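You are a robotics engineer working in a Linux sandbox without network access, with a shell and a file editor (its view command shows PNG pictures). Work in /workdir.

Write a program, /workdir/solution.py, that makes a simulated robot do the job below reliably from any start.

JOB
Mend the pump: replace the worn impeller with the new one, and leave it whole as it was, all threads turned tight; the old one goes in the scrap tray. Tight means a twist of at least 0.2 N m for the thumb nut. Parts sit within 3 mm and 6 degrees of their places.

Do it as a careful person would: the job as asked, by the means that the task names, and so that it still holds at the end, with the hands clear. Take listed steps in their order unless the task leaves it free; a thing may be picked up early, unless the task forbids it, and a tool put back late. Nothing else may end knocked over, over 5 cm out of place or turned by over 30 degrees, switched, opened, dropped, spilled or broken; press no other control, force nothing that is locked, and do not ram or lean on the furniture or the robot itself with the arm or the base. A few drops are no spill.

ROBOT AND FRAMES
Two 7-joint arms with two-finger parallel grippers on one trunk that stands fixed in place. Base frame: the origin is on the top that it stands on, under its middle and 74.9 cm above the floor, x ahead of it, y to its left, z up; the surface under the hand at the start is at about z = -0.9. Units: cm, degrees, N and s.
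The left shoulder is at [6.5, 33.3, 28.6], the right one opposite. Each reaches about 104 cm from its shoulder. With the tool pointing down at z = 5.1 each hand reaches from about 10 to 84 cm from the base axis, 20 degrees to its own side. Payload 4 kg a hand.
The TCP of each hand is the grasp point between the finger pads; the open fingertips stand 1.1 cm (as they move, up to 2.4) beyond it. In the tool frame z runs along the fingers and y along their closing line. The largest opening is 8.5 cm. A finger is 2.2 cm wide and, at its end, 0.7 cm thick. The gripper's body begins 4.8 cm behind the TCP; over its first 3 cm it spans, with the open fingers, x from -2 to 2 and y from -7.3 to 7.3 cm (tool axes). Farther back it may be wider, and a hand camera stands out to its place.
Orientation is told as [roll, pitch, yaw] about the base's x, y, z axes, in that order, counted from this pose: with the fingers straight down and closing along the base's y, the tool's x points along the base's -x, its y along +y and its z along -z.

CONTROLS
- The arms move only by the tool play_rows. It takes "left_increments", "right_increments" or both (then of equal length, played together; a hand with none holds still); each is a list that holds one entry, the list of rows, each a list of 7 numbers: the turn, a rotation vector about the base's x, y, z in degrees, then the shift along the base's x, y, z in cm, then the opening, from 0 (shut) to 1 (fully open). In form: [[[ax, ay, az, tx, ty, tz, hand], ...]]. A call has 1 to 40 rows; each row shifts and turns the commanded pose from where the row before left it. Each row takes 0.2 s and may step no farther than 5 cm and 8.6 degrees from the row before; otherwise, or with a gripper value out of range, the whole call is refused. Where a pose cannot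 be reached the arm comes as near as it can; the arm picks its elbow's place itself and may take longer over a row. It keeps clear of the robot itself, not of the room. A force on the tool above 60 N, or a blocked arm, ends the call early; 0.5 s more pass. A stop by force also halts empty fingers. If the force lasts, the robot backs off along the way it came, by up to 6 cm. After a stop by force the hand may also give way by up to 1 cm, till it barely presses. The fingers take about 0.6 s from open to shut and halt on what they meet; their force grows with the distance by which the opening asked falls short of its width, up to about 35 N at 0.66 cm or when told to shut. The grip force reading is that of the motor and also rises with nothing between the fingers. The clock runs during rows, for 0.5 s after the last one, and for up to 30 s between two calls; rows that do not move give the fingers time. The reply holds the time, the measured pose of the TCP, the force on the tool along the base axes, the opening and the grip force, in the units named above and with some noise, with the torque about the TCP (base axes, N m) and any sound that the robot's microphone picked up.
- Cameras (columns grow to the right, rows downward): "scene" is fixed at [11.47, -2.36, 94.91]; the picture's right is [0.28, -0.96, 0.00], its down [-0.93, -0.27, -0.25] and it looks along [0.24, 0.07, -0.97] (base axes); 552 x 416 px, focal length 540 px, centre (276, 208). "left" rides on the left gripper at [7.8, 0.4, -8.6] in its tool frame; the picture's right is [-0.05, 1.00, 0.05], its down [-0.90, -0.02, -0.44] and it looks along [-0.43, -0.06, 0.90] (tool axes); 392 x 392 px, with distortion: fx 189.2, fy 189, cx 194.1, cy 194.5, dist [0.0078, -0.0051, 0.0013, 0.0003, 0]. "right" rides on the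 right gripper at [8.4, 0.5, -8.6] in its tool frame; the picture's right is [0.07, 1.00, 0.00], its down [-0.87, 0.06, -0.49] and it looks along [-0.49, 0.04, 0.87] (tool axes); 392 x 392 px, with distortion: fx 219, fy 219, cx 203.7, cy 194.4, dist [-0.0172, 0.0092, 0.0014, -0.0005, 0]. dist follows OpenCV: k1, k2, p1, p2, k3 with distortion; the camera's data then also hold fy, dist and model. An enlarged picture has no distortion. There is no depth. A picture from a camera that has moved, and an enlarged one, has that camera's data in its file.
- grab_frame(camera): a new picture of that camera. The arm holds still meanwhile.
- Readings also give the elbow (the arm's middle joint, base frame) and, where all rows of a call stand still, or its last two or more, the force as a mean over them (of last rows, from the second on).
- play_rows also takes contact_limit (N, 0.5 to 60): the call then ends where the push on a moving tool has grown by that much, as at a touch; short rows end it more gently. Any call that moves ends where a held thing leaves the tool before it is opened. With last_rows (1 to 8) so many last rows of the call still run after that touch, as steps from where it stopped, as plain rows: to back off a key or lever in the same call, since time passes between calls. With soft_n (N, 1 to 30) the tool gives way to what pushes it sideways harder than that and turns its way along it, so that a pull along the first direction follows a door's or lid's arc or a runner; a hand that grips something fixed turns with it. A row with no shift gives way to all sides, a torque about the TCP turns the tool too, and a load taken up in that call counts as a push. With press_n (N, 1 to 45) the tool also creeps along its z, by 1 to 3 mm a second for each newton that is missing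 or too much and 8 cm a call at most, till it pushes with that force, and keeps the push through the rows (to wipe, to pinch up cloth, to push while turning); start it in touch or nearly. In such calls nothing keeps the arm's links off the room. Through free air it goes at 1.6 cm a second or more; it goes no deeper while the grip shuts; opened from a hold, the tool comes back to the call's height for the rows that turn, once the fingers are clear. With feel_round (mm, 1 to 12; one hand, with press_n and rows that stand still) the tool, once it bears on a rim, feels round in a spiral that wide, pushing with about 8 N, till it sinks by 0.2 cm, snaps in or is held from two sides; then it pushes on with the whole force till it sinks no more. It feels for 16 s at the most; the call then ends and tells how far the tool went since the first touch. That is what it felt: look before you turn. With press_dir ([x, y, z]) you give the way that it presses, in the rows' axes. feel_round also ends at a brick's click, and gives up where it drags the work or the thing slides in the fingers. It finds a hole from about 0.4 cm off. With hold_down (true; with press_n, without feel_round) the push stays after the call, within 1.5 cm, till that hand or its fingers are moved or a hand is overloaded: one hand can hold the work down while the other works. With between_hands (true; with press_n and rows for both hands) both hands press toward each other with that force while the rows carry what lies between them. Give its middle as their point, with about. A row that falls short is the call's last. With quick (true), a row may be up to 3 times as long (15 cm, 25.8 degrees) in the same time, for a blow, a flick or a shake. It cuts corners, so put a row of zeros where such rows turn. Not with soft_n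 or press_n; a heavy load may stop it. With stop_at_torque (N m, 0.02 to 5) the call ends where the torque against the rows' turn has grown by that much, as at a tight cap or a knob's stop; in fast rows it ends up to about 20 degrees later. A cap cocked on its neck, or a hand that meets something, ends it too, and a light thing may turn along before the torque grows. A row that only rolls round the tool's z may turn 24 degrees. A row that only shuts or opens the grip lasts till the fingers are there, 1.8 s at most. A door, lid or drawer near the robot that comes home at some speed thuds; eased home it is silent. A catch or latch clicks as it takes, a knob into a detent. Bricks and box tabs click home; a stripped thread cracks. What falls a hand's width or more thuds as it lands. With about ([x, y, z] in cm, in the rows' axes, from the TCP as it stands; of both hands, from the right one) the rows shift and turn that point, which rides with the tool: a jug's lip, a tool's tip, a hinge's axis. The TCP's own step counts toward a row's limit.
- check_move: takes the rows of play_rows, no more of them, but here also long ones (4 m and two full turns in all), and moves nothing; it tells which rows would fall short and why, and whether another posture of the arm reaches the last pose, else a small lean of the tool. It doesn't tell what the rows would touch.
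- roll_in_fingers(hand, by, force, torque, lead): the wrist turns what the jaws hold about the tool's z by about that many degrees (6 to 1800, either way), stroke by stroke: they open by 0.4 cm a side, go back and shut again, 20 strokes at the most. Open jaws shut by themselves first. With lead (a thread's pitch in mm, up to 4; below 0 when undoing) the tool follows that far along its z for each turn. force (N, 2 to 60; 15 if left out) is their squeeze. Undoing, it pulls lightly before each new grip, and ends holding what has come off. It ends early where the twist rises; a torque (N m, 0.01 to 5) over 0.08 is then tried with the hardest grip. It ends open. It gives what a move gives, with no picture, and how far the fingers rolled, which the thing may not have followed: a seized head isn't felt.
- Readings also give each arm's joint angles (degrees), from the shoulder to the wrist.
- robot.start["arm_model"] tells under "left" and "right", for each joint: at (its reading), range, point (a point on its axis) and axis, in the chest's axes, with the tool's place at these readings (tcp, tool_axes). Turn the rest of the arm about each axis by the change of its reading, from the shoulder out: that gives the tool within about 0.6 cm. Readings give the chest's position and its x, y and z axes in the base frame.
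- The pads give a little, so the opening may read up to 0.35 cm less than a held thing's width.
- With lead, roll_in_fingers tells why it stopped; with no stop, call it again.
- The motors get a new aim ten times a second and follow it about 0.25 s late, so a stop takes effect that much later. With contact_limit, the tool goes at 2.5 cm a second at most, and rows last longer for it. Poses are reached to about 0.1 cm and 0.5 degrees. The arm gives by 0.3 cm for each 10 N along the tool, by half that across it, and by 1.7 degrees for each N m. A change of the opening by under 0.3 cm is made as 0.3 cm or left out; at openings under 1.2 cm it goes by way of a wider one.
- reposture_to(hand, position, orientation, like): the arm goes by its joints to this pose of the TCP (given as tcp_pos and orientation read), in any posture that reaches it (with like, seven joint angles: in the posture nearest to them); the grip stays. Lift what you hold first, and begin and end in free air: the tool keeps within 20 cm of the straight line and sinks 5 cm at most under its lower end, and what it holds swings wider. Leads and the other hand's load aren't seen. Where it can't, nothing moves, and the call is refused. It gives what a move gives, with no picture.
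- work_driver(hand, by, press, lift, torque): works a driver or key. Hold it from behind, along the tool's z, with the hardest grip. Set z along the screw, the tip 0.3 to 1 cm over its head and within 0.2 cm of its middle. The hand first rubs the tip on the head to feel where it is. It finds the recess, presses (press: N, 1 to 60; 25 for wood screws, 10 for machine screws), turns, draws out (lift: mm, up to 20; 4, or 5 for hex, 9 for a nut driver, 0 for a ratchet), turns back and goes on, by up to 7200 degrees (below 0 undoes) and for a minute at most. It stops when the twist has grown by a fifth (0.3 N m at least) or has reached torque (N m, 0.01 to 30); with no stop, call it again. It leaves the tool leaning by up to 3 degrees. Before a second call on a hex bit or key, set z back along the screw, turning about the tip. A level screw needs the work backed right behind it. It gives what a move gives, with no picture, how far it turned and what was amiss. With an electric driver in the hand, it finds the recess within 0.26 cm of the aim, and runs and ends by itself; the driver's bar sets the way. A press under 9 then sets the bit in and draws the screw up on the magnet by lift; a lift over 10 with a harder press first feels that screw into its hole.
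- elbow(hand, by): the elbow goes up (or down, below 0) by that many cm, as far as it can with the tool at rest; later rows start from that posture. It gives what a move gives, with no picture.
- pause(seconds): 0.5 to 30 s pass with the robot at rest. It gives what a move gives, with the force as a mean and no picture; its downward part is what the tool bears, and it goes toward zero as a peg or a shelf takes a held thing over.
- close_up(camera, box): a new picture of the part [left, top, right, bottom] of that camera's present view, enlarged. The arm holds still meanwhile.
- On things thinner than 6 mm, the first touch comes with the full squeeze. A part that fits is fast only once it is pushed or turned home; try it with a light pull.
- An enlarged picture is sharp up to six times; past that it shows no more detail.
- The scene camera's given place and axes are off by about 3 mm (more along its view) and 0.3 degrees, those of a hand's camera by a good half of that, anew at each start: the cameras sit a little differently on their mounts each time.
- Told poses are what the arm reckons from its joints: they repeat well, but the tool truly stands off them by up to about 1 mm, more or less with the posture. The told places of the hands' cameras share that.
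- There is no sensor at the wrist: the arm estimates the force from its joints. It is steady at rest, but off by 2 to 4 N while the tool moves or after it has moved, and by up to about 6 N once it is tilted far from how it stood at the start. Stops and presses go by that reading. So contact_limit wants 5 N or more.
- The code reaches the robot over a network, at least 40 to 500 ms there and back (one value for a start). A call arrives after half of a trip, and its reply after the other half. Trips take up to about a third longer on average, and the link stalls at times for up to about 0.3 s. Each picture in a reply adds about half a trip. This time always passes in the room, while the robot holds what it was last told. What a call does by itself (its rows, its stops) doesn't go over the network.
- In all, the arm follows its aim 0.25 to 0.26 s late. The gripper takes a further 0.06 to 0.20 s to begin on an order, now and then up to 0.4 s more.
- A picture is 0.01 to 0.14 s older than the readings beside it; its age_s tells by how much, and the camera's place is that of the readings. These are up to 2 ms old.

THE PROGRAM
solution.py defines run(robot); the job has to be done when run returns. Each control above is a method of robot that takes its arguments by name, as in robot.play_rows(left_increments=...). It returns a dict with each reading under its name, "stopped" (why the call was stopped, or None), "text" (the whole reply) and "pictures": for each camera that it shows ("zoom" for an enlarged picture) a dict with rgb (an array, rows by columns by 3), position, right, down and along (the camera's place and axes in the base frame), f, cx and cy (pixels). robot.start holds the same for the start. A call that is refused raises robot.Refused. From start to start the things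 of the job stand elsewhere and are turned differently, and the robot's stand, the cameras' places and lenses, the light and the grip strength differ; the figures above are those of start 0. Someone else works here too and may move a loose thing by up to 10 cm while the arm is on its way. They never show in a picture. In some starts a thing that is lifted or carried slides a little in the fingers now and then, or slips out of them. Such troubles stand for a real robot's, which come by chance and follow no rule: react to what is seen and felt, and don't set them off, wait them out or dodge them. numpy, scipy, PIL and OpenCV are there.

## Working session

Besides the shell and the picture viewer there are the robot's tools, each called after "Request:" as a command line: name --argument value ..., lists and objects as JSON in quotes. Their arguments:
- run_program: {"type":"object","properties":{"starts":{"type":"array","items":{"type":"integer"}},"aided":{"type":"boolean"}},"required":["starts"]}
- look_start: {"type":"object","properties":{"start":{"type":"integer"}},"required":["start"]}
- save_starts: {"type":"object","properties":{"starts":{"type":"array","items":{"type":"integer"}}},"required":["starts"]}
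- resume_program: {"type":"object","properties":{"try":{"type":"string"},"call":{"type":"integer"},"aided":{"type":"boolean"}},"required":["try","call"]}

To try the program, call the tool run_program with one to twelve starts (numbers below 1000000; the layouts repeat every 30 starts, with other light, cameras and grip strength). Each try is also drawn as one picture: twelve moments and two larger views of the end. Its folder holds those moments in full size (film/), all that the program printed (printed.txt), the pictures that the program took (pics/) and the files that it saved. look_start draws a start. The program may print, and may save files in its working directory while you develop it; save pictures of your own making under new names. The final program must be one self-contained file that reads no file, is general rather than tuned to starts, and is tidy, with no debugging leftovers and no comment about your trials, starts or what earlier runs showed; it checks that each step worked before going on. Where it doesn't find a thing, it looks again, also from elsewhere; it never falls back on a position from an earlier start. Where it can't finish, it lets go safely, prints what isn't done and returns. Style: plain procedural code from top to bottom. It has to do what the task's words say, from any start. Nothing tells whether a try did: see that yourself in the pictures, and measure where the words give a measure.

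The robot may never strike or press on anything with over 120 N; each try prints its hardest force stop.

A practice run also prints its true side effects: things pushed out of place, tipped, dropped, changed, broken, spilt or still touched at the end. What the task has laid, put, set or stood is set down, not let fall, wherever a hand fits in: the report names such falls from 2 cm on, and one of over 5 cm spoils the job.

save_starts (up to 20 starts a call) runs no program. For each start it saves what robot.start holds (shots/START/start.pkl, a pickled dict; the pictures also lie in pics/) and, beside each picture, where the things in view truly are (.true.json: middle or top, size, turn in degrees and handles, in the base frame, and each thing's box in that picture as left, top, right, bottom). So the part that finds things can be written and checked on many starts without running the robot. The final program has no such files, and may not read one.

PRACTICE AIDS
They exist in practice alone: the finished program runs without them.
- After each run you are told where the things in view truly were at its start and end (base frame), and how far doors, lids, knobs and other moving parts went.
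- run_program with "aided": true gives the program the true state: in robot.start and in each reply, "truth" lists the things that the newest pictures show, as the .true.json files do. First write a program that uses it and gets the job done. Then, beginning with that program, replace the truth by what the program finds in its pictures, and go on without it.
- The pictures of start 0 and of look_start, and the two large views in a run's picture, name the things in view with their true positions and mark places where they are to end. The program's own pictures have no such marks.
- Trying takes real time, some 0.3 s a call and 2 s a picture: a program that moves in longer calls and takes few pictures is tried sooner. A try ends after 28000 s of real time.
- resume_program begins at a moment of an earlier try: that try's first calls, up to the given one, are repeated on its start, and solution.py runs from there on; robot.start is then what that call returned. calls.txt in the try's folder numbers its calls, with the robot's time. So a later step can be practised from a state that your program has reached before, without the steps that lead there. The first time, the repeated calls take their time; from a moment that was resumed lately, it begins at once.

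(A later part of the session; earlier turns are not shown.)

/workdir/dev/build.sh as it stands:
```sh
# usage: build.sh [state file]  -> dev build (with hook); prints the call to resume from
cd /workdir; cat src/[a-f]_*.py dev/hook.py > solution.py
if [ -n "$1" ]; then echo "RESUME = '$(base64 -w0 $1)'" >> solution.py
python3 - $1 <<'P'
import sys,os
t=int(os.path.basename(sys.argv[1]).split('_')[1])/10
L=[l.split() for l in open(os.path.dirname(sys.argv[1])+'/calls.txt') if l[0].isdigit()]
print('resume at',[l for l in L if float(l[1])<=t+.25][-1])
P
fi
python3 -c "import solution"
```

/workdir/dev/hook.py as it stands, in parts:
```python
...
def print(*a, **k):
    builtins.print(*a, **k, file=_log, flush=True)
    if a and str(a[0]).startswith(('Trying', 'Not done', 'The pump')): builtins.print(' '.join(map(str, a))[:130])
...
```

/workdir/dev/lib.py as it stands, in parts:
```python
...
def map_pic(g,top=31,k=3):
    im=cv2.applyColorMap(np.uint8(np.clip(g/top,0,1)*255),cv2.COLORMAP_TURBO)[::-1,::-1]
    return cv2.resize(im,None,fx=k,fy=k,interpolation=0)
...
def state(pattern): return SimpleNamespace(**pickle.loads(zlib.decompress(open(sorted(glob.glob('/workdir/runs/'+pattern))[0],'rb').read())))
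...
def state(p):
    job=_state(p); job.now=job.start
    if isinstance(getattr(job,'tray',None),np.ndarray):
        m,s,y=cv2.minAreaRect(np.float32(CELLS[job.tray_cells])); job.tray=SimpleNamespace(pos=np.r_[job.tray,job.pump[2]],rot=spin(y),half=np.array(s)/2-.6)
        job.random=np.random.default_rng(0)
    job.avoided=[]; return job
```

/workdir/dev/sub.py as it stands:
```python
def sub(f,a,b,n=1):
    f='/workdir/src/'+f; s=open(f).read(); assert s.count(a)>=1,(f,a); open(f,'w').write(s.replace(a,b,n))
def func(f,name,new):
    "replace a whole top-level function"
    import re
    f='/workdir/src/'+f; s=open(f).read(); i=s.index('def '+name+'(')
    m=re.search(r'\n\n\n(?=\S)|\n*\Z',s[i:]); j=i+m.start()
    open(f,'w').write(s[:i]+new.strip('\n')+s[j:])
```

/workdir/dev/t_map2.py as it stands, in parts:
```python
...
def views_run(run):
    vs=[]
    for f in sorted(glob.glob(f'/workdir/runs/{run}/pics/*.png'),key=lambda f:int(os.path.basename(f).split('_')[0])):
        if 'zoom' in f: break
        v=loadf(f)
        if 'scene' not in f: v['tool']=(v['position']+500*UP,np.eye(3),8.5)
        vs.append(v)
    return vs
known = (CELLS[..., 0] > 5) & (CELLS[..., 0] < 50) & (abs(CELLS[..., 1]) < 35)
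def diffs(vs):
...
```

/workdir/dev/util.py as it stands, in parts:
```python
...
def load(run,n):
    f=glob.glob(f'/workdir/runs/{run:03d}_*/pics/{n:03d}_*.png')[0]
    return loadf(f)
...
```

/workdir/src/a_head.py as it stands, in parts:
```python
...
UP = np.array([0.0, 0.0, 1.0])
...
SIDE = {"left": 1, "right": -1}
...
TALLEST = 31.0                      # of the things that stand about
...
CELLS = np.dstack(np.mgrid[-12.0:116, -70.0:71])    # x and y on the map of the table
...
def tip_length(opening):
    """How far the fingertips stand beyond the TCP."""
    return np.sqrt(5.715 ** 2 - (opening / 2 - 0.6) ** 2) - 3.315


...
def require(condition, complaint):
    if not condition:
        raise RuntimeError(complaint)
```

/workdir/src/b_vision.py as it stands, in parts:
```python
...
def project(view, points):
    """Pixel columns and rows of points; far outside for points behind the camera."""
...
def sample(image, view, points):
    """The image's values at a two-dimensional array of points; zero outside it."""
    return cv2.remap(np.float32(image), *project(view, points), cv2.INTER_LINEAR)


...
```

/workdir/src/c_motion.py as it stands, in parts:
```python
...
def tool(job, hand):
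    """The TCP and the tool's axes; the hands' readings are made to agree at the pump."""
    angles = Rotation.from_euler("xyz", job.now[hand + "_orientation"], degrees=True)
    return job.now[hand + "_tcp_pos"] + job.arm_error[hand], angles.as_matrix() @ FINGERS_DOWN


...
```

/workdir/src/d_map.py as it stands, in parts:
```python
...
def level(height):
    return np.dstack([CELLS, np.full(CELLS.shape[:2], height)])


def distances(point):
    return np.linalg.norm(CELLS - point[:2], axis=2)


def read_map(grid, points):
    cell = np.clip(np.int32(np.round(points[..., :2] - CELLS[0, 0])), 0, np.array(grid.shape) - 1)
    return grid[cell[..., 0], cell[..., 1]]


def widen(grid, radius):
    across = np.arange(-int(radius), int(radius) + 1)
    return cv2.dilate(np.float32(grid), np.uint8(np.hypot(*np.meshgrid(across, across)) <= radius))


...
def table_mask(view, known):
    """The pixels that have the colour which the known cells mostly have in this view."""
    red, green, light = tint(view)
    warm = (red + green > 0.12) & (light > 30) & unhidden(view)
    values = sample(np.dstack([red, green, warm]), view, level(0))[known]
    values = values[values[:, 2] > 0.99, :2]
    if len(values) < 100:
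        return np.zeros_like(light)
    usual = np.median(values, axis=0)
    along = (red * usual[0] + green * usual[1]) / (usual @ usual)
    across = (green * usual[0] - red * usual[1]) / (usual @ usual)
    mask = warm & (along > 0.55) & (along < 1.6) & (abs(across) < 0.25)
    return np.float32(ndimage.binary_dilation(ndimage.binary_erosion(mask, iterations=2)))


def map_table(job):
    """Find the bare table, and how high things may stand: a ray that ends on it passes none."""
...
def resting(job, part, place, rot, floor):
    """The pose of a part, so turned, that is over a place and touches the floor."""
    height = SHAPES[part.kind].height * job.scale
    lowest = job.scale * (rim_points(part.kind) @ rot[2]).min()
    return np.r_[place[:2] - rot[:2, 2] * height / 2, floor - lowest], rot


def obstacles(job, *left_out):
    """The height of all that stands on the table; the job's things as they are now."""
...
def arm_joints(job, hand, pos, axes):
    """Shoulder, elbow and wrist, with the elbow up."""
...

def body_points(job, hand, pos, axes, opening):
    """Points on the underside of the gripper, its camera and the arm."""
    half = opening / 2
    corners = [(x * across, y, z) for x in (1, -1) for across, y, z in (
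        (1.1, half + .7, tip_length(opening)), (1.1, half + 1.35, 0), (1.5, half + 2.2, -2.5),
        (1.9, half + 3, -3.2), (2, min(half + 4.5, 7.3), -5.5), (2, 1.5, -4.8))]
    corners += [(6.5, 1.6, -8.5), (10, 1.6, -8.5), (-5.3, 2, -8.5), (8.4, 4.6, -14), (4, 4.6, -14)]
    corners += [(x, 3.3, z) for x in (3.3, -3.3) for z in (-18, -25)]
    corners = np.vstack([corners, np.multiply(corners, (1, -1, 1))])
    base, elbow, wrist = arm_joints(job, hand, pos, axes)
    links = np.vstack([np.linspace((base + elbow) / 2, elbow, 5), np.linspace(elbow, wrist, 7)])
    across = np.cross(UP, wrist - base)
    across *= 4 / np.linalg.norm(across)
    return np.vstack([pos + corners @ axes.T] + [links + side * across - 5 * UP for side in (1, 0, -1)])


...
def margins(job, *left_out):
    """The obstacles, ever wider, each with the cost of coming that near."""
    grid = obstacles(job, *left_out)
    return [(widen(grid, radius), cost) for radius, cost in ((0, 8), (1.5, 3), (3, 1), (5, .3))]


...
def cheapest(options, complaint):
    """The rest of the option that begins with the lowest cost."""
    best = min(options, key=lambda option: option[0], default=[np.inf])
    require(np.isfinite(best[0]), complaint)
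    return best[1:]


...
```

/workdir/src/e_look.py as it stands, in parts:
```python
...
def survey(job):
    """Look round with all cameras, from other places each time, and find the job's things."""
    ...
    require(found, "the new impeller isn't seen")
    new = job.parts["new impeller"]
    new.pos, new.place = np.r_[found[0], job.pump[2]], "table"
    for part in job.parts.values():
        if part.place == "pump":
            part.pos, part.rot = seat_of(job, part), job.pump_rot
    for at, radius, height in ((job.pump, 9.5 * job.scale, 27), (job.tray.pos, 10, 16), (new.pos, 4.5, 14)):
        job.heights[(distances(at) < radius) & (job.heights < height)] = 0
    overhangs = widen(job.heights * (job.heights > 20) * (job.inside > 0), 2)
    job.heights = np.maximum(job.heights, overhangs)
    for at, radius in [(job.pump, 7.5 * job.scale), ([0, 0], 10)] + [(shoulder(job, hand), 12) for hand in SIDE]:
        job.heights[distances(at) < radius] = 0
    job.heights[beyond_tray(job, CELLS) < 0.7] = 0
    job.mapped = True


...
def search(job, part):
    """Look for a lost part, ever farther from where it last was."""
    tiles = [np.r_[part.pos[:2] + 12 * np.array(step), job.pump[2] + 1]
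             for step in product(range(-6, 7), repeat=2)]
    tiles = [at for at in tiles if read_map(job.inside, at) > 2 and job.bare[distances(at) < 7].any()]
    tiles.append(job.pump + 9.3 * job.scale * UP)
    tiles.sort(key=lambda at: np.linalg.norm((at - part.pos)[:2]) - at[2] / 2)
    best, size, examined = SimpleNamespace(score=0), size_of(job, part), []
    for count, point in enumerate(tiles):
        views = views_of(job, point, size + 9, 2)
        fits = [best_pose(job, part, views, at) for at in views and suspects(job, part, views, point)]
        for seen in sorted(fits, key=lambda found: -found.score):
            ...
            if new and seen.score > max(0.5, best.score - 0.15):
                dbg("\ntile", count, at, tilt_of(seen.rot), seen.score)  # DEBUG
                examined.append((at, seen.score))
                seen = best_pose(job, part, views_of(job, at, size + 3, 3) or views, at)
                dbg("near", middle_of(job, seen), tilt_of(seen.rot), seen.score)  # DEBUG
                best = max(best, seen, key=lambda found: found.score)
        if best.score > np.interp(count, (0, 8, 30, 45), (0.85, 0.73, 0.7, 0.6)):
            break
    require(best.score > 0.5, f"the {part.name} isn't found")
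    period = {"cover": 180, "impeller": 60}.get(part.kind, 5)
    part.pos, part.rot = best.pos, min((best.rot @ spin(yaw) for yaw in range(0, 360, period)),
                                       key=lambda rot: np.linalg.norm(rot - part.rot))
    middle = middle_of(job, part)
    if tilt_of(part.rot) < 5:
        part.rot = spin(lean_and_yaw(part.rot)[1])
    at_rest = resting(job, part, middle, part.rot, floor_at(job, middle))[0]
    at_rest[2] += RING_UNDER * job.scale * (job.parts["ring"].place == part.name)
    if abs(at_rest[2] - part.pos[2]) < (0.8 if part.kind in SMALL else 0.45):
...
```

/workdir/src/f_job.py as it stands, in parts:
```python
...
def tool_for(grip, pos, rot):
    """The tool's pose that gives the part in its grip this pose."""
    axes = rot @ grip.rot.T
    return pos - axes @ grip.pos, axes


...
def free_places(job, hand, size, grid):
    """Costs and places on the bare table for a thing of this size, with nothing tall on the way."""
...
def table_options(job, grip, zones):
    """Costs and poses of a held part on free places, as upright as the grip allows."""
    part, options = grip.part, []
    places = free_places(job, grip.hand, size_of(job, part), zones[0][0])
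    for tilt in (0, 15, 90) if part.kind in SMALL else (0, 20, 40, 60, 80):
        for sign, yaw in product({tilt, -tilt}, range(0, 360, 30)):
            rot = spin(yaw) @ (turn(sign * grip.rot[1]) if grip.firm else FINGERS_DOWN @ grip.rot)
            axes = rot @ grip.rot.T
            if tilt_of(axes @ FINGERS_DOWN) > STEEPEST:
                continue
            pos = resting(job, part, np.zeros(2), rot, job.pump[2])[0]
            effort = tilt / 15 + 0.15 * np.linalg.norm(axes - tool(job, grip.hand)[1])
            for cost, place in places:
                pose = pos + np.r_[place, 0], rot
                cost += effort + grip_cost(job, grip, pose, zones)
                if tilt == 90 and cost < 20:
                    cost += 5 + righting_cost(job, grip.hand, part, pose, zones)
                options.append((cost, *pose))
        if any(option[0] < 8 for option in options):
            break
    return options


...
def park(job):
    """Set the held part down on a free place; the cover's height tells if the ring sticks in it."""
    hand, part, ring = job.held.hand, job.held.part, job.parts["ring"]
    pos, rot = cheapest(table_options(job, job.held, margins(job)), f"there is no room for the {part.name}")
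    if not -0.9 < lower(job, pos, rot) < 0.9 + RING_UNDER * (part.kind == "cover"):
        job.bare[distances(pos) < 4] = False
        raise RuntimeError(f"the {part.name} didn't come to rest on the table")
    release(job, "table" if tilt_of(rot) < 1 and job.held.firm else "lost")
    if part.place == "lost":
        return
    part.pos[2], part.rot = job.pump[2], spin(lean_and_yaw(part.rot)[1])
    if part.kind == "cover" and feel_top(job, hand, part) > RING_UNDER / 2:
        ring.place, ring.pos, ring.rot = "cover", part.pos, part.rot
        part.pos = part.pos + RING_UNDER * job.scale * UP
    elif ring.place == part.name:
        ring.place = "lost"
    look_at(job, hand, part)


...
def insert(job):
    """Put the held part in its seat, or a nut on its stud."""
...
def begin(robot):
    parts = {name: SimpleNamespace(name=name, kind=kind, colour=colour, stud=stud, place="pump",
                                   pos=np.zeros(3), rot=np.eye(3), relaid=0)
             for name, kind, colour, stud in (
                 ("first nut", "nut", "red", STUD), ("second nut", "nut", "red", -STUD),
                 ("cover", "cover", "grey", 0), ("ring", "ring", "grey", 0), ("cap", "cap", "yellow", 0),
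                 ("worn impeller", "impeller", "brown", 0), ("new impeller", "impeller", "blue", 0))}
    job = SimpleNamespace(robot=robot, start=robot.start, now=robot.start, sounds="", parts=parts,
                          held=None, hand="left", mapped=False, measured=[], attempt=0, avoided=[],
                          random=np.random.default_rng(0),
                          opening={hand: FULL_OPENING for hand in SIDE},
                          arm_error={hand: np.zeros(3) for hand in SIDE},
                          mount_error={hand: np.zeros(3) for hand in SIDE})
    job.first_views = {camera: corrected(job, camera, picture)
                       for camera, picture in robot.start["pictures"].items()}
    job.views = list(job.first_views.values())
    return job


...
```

View /tmp/m.png

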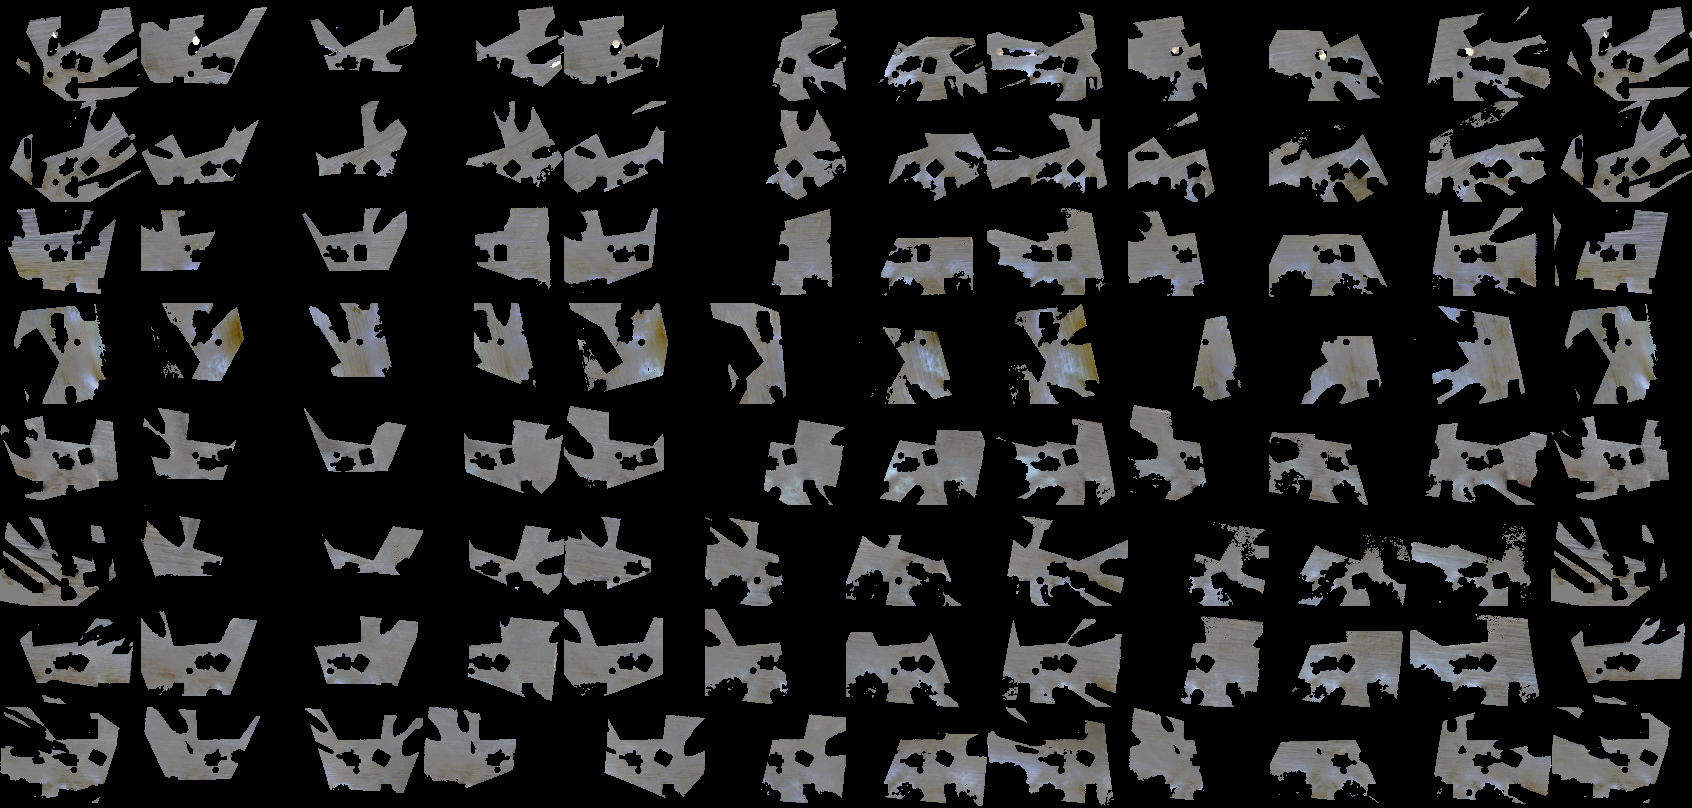

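```bash
cd /workdir; cat > dev/t_map3.py <<'E'
import sys; A=sys.argv[1:]; sys.argv=sys.argv[:1]
exec(open('/workdir/dev/t_map2.py').read())
import multiprocessing as mp
cv2.setNumThreads(1)
def cut(v,m):
    logs=cv2.GaussianBlur(np.log(np.float32(v['rgb'][...,:2])+8),(0,0),1.0)
    g=np.hypot(cv2.Sobel(logs,-1,1,0),cv2.Sobel(logs,-1,0,1)).max(2)/8
    smooth=ndimage.binary_opening((m>0)&(g<.06),iterations=2)
    lab=ndimage.label(smooth)[0]
    keep=smooth&(np.bincount(lab.ravel())[lab]>2500)
    return m*ndimage.binary_dilation(keep,iterations=2)
def heights_of(vs,masks,odd=None):
    hs=np.arange(0,TALLEST+1); votes=np.zeros((len(hs),)+known.shape)
    for i,(v,m) in enumerate(zip(vs,masks)):
        eye=np.array(v['position'])
        for k,z in enumerate(hs):
            s=sample(m,v,level(z))
            if odd is not None: s=s*~read_map(odd[i],eye+(level(z)-eye)*eye[2]/(eye[2]-z))
            votes[k]+=s
    votes[-1]=2
    return hs[(votes>1.5).argmax(0)]
def one(run):
    vs=views_run(run); masks=[table_mask(v,known) for v in vs]
    odd=abs(diffs(vs)[...,0]).filled(0)>.25
    odd=np.array([ndimage.binary_dilation(ndimage.binary_opening(o,np.ones((2,2)))) for o in odd])
    cuts=[cut(v,m) for v,m in zip(vs,masks)]
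    job=SimpleNamespace(views=vs); map_table(job)
    return run,job.inside,heights_of(vs,masks),heights_of(vs,masks,odd),heights_of(vs,cuts),heights_of(vs,cuts,odd)
runs=[os.path.basename(r) for p in A for r in sorted(glob.glob('/workdir/runs/'+p+'_start*'))]
with mp.Pool(2) as P: R=P.map(one,runs)
pickle.dump(R,open('/tmp/maps.pk','wb'))
near=(distances([0,0])<75)&(CELLS[...,0]>12)
for run,inside,h0,h1,h2,h3 in R:
    z=near&(inside>3); w=widen(h0,2)
    n=[int(((h>w+4)&z).sum()) for h in (h1,h2,h3)]
    if max(n)>12: print(run,n,end=' | ')
E
time python3 dev/t_map3.py 020 025 029 030 032 033 035
```

```text
020_start31 [0, 217, 217] | 020_start33 [0, 19, 19] | 020_start34 [0, 72, 72] | 020_start51 [0, 14, 14] | 020_start57 [0, 14, 14] | 020_start58 [0, 42, 42] | 025_start31 [0, 112, 112] | 025_start69 [0, 14, 14] | 025_start72 [0, 79, 79] | 025_start74 [0, 17, 17] | 029_start74 [0, 18, 18] | 029_start78 [0, 26, 26] | 029_start85 [0, 19, 19] | 030_start118 [0, 41, 41] | 030_start119 [0, 127, 127] | 030_start91 [0, 277, 277] | 030_start92 [0, 15, 15] | 030_start94 [0, 34, 34] | 032_start121 [0, 159, 159] | 032_start125 [0, 13, 13] | 032_start126 [0, 13, 13] | 032_start148 [0, 48, 48] | 032_start149 [0, 26, 26] | 033_start151 [0, 137, 137] | 033_start154 [0, 73, 73] | 033_start162 [7, 59, 71] | 033_start164 [0, 120, 120] | 035_start181 [0, 312, 312] | 035_start184 [0, 17, 17] | 035_start192 [19, 241, 273] | 035_start194 [0, 187, 187] | 035_start197 [0, 17, 17] | 035_start207 [0, 28, 28] | 035_start208 [0, 66, 66] | 
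real	1m40.320s
user	3m3.335s
sys	0m2.671s
```

```bash
cd /workdir; cat > dev/t_map4.py <<'E'
import sys; A=sys.argv[1:]; sys.argv=sys.argv[:1]
exec(open('/workdir/dev/t_map2.py').read())
R={r[0]:r[1:] for r in pickle.load(open('/tmp/maps.pk','rb'))}
rows=[]
for run in A:
    inside,*H=R[run]; vs=views_run(run)
    S=np.array([sample(v['rgb'],v,level(0)) for v in vs]); S=np.ma.median(np.ma.masked_equal(S,0),axis=0).filled(0)
    o=cv2.resize(np.uint8(S)[::-1,::-1,::-1],None,fx=2,fy=2)
    rows.append(np.hstack([o]+[map_pic(h*(inside>0),k=2) for h in H[:3]])[50:])
cv2.imwrite('/tmp/m.png',np.vstack(rows))
E
python3 dev/t_map4.py 035_start192 035_start181 030_start91 020_start31 035_start194 033_start162
```

```text
(no output)
```

View /tmp/m.png

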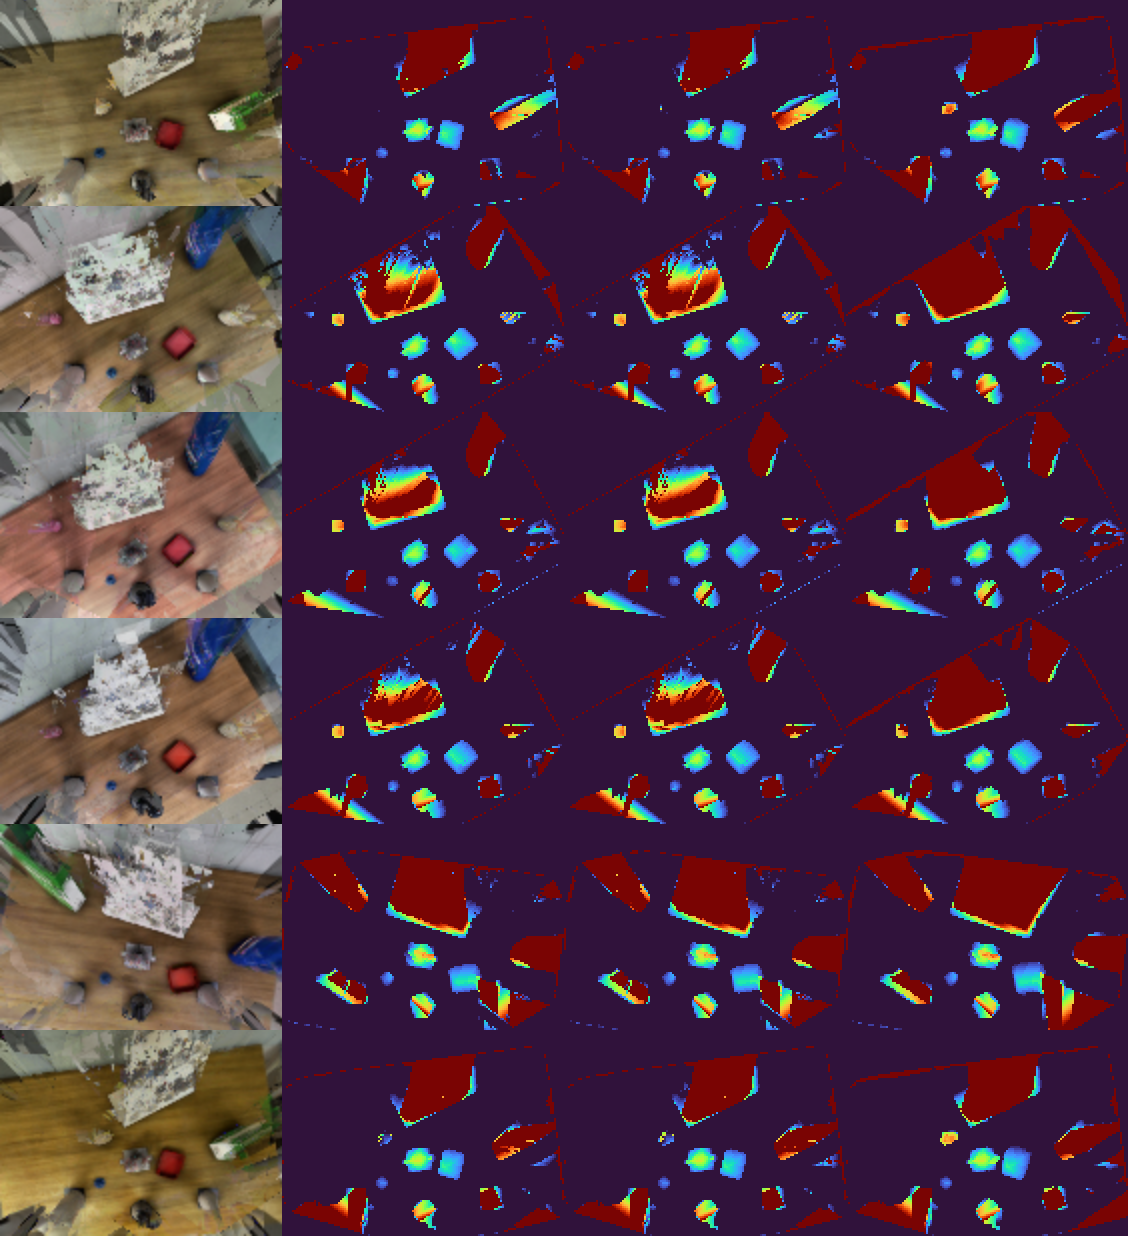

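```bash
cd /workdir; cat > /tmp/e.py <<'E'
import sys; sys.path.insert(0,'dev')
from sub import *
sub('d_map.py','''    """The pixels that have the colour which the known cells mostly have in this view."""''',
'''    """The large, smooth patches of the colour which the known cells mostly have in this view."""''')
sub('d_map.py','''    return np.float32(ndimage.binary_dilation(ndimage.binary_erosion(mask, iterations=2)))
''','''    mask = ndimage.binary_dilation(ndimage.binary_erosion(mask, iterations=2))
    logs = cv2.GaussianBlur(np.log(np.float32(view["rgb"][..., :2]) + 8), (0, 0), 1)
    slope = np.hypot(cv2.Sobel(logs, -1, 1, 0), cv2.Sobel(logs, -1, 0, 1)).max(2) / 8
    labels = ndimage.label(ndimage.binary_opening(mask & (slope < 0.06), iterations=2))[0]
    large = (labels > 0) & (np.bincount(labels.ravel())[labels] > 2000)
    return np.float32(mask & ndimage.binary_dilation(large, iterations=2))
''')
sub('f_job.py','''            pos = resting(job, part, np.zeros(2), rot, job.pump[2])[0]
            effort = tilt / 15 + 0.15 * np.linalg.norm(axes - tool(job, grip.hand)[1])
            for cost, place in places:
                pose = pos + np.r_[place, 0], rot
''','''            pos = resting(job, part, np.zeros(2), rot, job.pump[2])[0]
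            lowest = (tool_for(grip, pos, rot)[0] + gripper_points(grip.gap) @ axes.T)[:, 2].min()
            fall = np.clip(job.pump[2] + 0.1 - lowest, 0, 1.7) * (grip is job.held)
            effort = tilt / 15 + 10 * fall + 0.15 * np.linalg.norm(axes - tool(job, grip.hand)[1])
            for cost, place in places:
                pose = pos + np.r_[place, fall], rot
''')
sub('f_job.py','''    pos, rot = cheapest(table_options(job, job.held, margins(job)), f"there is no room for the {part.name}")
''','''    options = table_options(job, job.held, margins(job))
    if not any(np.isfinite(option[0]) for option in options):
        job.held.firm = False
        options = table_options(job, job.held, margins(job))
    pos, rot = cheapest(options, f"there is no room for the {part.name}")
''')
func('d_map.py','body_points','''def gripper_points(opening):
    """Points on the underside of the gripper and its camera, in the tool's frame."""
    half = opening / 2
    corners = [(x * across, y, z) for x in (1, -1) for across, y, z in (
        (1.1, half + .7, tip_length(opening)), (1.1, half + 1.35, 0), (1.5, half + 2.2, -2.5),
        (1.9, half + 3, -3.2), (2, min(half + 4.5, 7.3), -5.5), (2, 1.5, -4.8))]
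    corners += [(6.5, 1.6, -8.5), (10, 1.6, -8.5), (-5.3, 2, -8.5), (8.4, 4.6, -14), (4, 4.6, -14)]
    corners += [(x, 3.3, z) for x in (3.3, -3.3) for z in (-18, -25)]
    return np.vstack([corners, np.multiply(corners, (1, -1, 1))])


def body_points(job, hand, pos, axes, opening):
    """Points on the underside of the gripper and the arm."""
    base, elbow, wrist = arm_joints(job, hand, pos, axes)
    links = np.vstack([np.linspace((base + elbow) / 2, elbow, 5), np.linspace(elbow, wrist, 7)])
    across = np.cross(UP, wrist - base)
    across *= 4 / np.linalg.norm(across)
    arm = [links + side * across - 5 * UP for side in (1, 0, -1)]
    return np.vstack([pos + gripper_points(opening) @ axes.T] + arm)
''')
sub('e_look.py','''    """Look for a lost part, ever farther from where it last was."""
''','''    """Look for a lost part, ever farther from where it last was."""
    require(part.missed < 3, f"the {part.name} is nowhere on the table")
''')
sub('e_look.py','''    require(best.score > 0.5, f"the {part.name} isn't found")
''','''    part.missed += best.score <= 0.5
    require(best.score > 0.5, f"the {part.name} isn't found")
''')
sub('f_job.py','rot=np.eye(3), relaid=0)','rot=np.eye(3), relaid=0, missed=0)')
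E
python3 /tmp/e.py
cat > dev/t_survey_all.py <<'E'
import sys; A=sys.argv[1:]; sys.argv=sys.argv[:1]
exec(open('/workdir/dev/t_map2.py').read())
import multiprocessing as mp
cv2.setNumThreads(1)
def travel(*a): return False
def one(run):
    try: old=state(run+'/state_*take_off_firstnut*')
    except Exception: return run,'',None
    vs=views_run(run); job=state(run+'/state_00000_survey*'); job.views=vs[:-1]; job.attempt=0
    globals()['wide_view']=lambda *a: vs[-1]
    try: survey(job)
    except RuntimeError as e: return run,str(e),None
    d=[np.linalg.norm((a-b)[:2]) for a,b in ((job.pump,old.pump),(job.tray.pos,old.tray.pos),(job.parts['new impeller'].pos,old.parts['new impeller'].pos))]
    n=[len(free_places(job,h,7.5*job.scale,obstacles(job))) for h in SIDE]
    ratio=job.bare.sum()/old.bare.sum()
    return run,(f'{np.round(d,1)} places{n} bare{ratio:.2f}' if max(d)>1.2 or min(n)<2 or ratio<.85 else ''),obstacles(job)*(job.inside>0)
runs=[os.path.basename(r) for p in A for r in sorted(glob.glob('/workdir/runs/'+p+'_start*'))]
with mp.Pool(2) as P: R=P.map(one,runs)
pickle.dump(R,open('/tmp/maps2.pk','wb'))
for r in R:
    if r[1]: print(*r[:2])
print(len(R))
E
time python3 dev/t_survey_all.py 020 025 029 030 032 033 035
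```

```text
032_start121 [0.2 0.7 0. ] places[0, 15] bare0.92
84
real	1m25.858s
user	2m37.395s
sys	0m5.650s
```

```bash
cd /workdir; cat > /tmp/t5.py <<'E'
exec(open('/workdir/dev/t_map2.py').read())
R={int(r[0].split('start')[1])%30:r for r in pickle.load(open('/tmp/maps2.pk','rb')) if r[2] is not None}
print(sorted(R))
T=[]
for k in sorted(R):
    run,_,h=R[k]; vs=views_run(run)
    fine=cv2.resize(level(0),None,fx=2,fy=2)
    S=np.array([sample(v['rgb'],v,fine) for v in vs]); S=np.uint8(np.ma.median(np.ma.masked_equal(S,0),axis=0).filled(0))[::-1,::-1,::-1].copy()
    for lv,c in ((1,(255,255,0)),(14,(0,0,255))):
        cv2.drawContours(S,cv2.findContours(cv2.resize(np.uint8(h>lv)[::-1,::-1].copy(),None,fx=2,fy=2,interpolation=0),1,1)[0],-1,c,1)
    S=S[40:].copy(); cv2.putText(S,str(k),(3,16),0,.6,(0,255,0),2); T.append(S)
while len(T)%6: T.append(T[0]*0)
cv2.imwrite('/tmp/m.png',np.vstack([np.hstack(T[i:i+6]) for i in range(0,len(T),6)]))
E
python3 /tmp/t5.py
```

```text
[1, 2, 3, 4, 5, 6, 7, 8, 9, 10, 11, 12, 14, 15, 16, 17, 18, 19, 20, 21, 22, 23, 24, 25, 26, 27, 28, 29]
```

View /tmp/m.png

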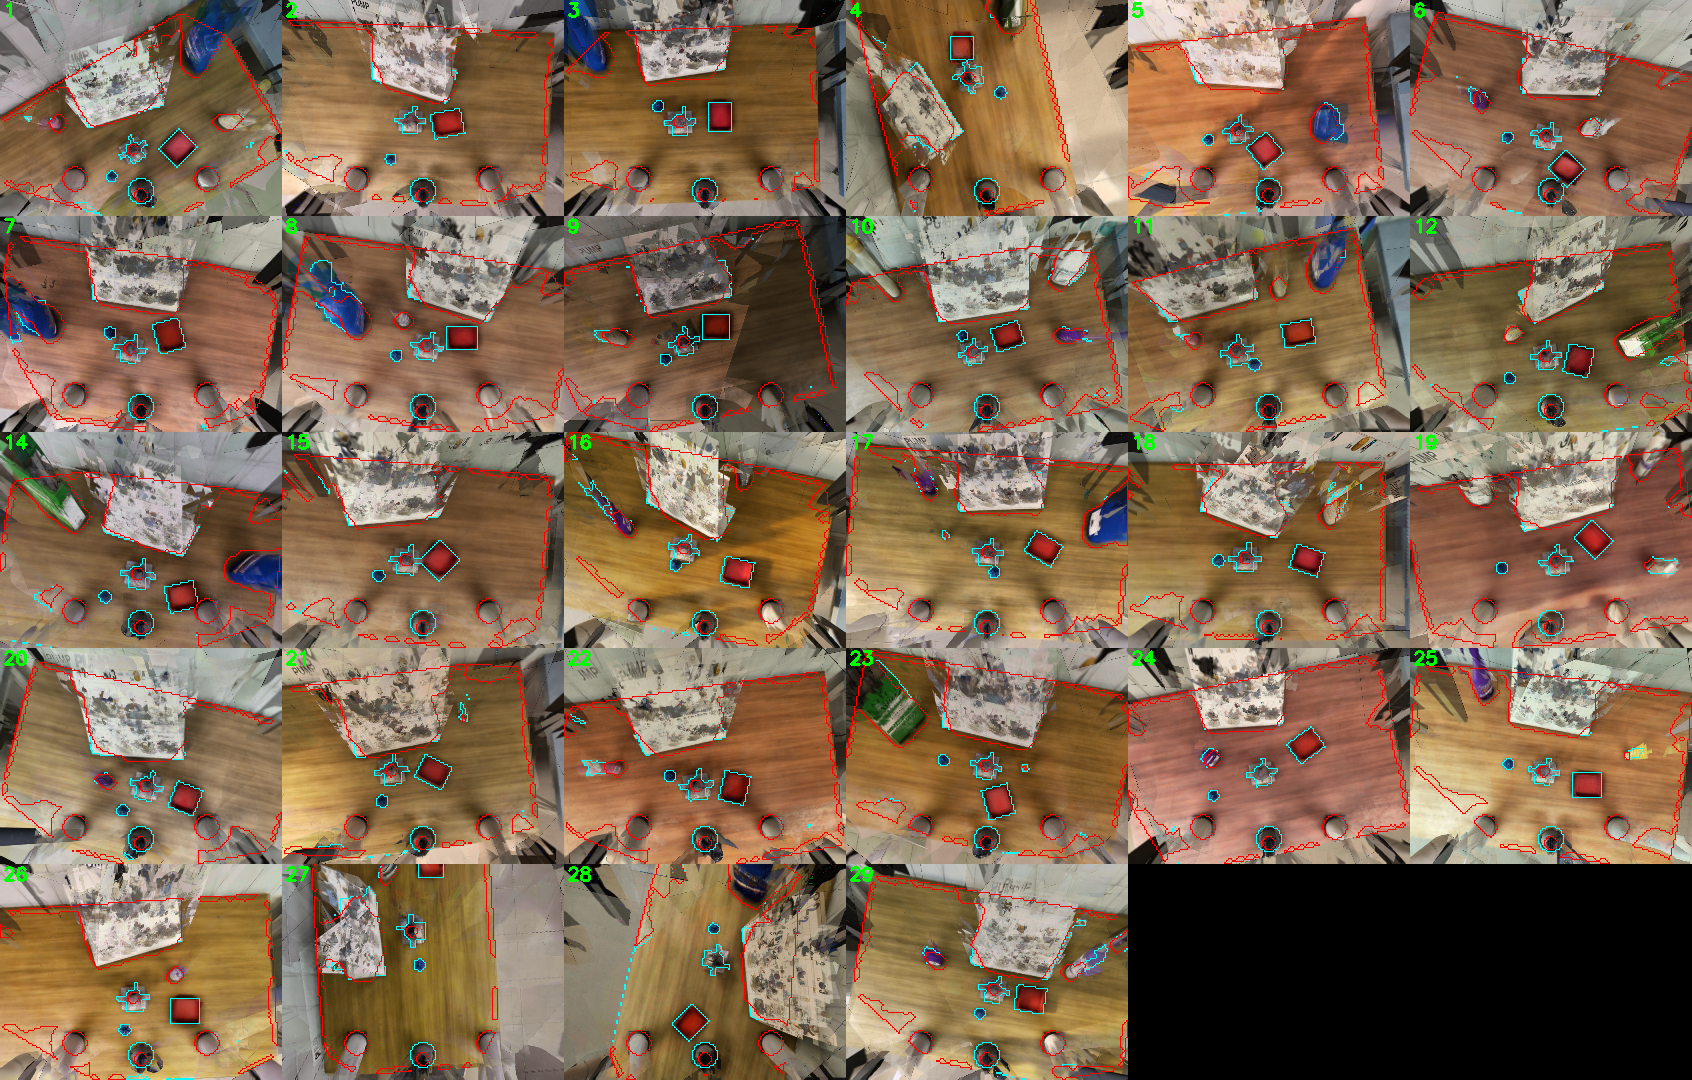

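```bash
cd /workdir; cat > /tmp/t6.py <<'E'
exec(open('/workdir/dev/t_map2.py').read())
R={int(r[0].split('start')[1])%30:r for r in pickle.load(open('/tmp/maps2.pk','rb')) if r[2] is not None}
rows=[]
for k,p in ((17,(44,20)),(23,(35,-19)),(21,(64,-20)),(25,(43,-43)),(19,(28,-55))):
    run,_,h=R[k]; vs=views_run(run); ims=[]
    print(run,h[distances(p)<7].max(),(h[distances(p)<7]>1).sum())
    for v in vs:
        u,w=project(v,np.r_[p,7.])
        if not(25<u<v['rgb'].shape[1]-25 and 25<w<v['rgb'].shape[0]-60): continue
        m=table_mask(v,known); im=v['rgb'][:,:,::-1].copy()
        cv2.drawContours(im,cv2.findContours(np.uint8(m),1,1)[0],-1,(255,0,255),1)
        ims.append(cv2.resize(cv2.getRectSubPix(im,(130,130),(float(u),float(w))),(150,150)))
    ims=(ims+[ims[0]*0]*7)[:7]; rows.append(np.hstack(ims))
cv2.imwrite('/tmp/m.png',np.vstack(rows))
E
python3 /tmp/t6.py
```

```text
035_start197 16.0 15
029_start83 16.0 13
032_start141 18.0 29
029_start85 18.0 42
035_start199 18.0 98
```

View /tmp/m.png

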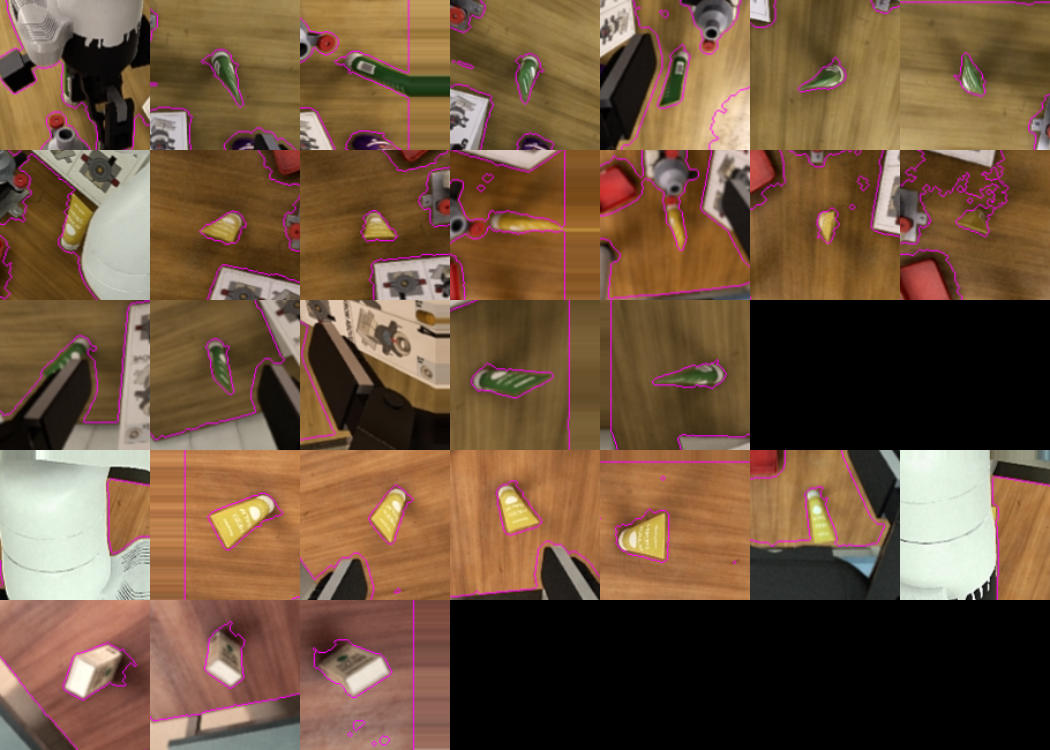

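```bash
cd /workdir; cat > /tmp/e.py <<'E'
import sys; sys.path.insert(0,'dev')
from sub import *
sub('d_map.py','''    mask = ndimage.binary_dilation(ndimage.binary_erosion(mask, iterations=2))
''','')
sub('d_map.py','''    large = (labels > 0) & (np.bincount(labels.ravel())[labels] > 2000)
    return np.float32(mask & ndimage.binary_dilation(large, iterations=2))
''','''    large = (labels > 0) & (np.bincount(labels.ravel())[labels] > 2000)
    return np.float32(ndimage.binary_erosion(mask) & ndimage.binary_closing(large, iterations=2))
''')
sub('e_look.py','(job.heights > 20)','(job.heights > 11)')
E
python3 /tmp/e.py; python3 dev/t_survey_all.py 020 025 029 030 032 033 035; python3 - <<'E'
exec(open('/workdir/dev/lib.py').read())
for run,_,h in pickle.load(open('/tmp/maps2.pk','rb')):
    k=int(run.split('start')[1])%30; P={17:(44,20),23:(35,-19),21:(64,-20),25:(43,-43),12:(36,19)}
    if k in P and h is not None: print(run,h[distances(P[k])<5].max(),(h[distances(P[k])<7]>12).sum(),end=' | ')
E
sh dev/build.sh; tail -3 solution.py
```

```text
029_start82 [0.1 1.  0.1] places[1, 16] bare0.95
032_start121 [0.2 0.7 0. ] places[0, 12] bare0.90
84
029_start72 29.0 104 | 029_start83 17.0 36 | 029_start85 18.0 43 | 030_start111 19.0 48 | 032_start141 18.0 40 | 033_start162 24.0 105 | 035_start192 28.0 91 | 035_start197 16.0 34 |     for l in r['text'].split('\n'):
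        if 'leant' in l: print('\nTrying LEANT', int(r['t']), l[:70], np.round(r[job.hand + '_tcp_pos'])); builtins.print('LEANT', int(r['t']), l[:70])
    return r
```

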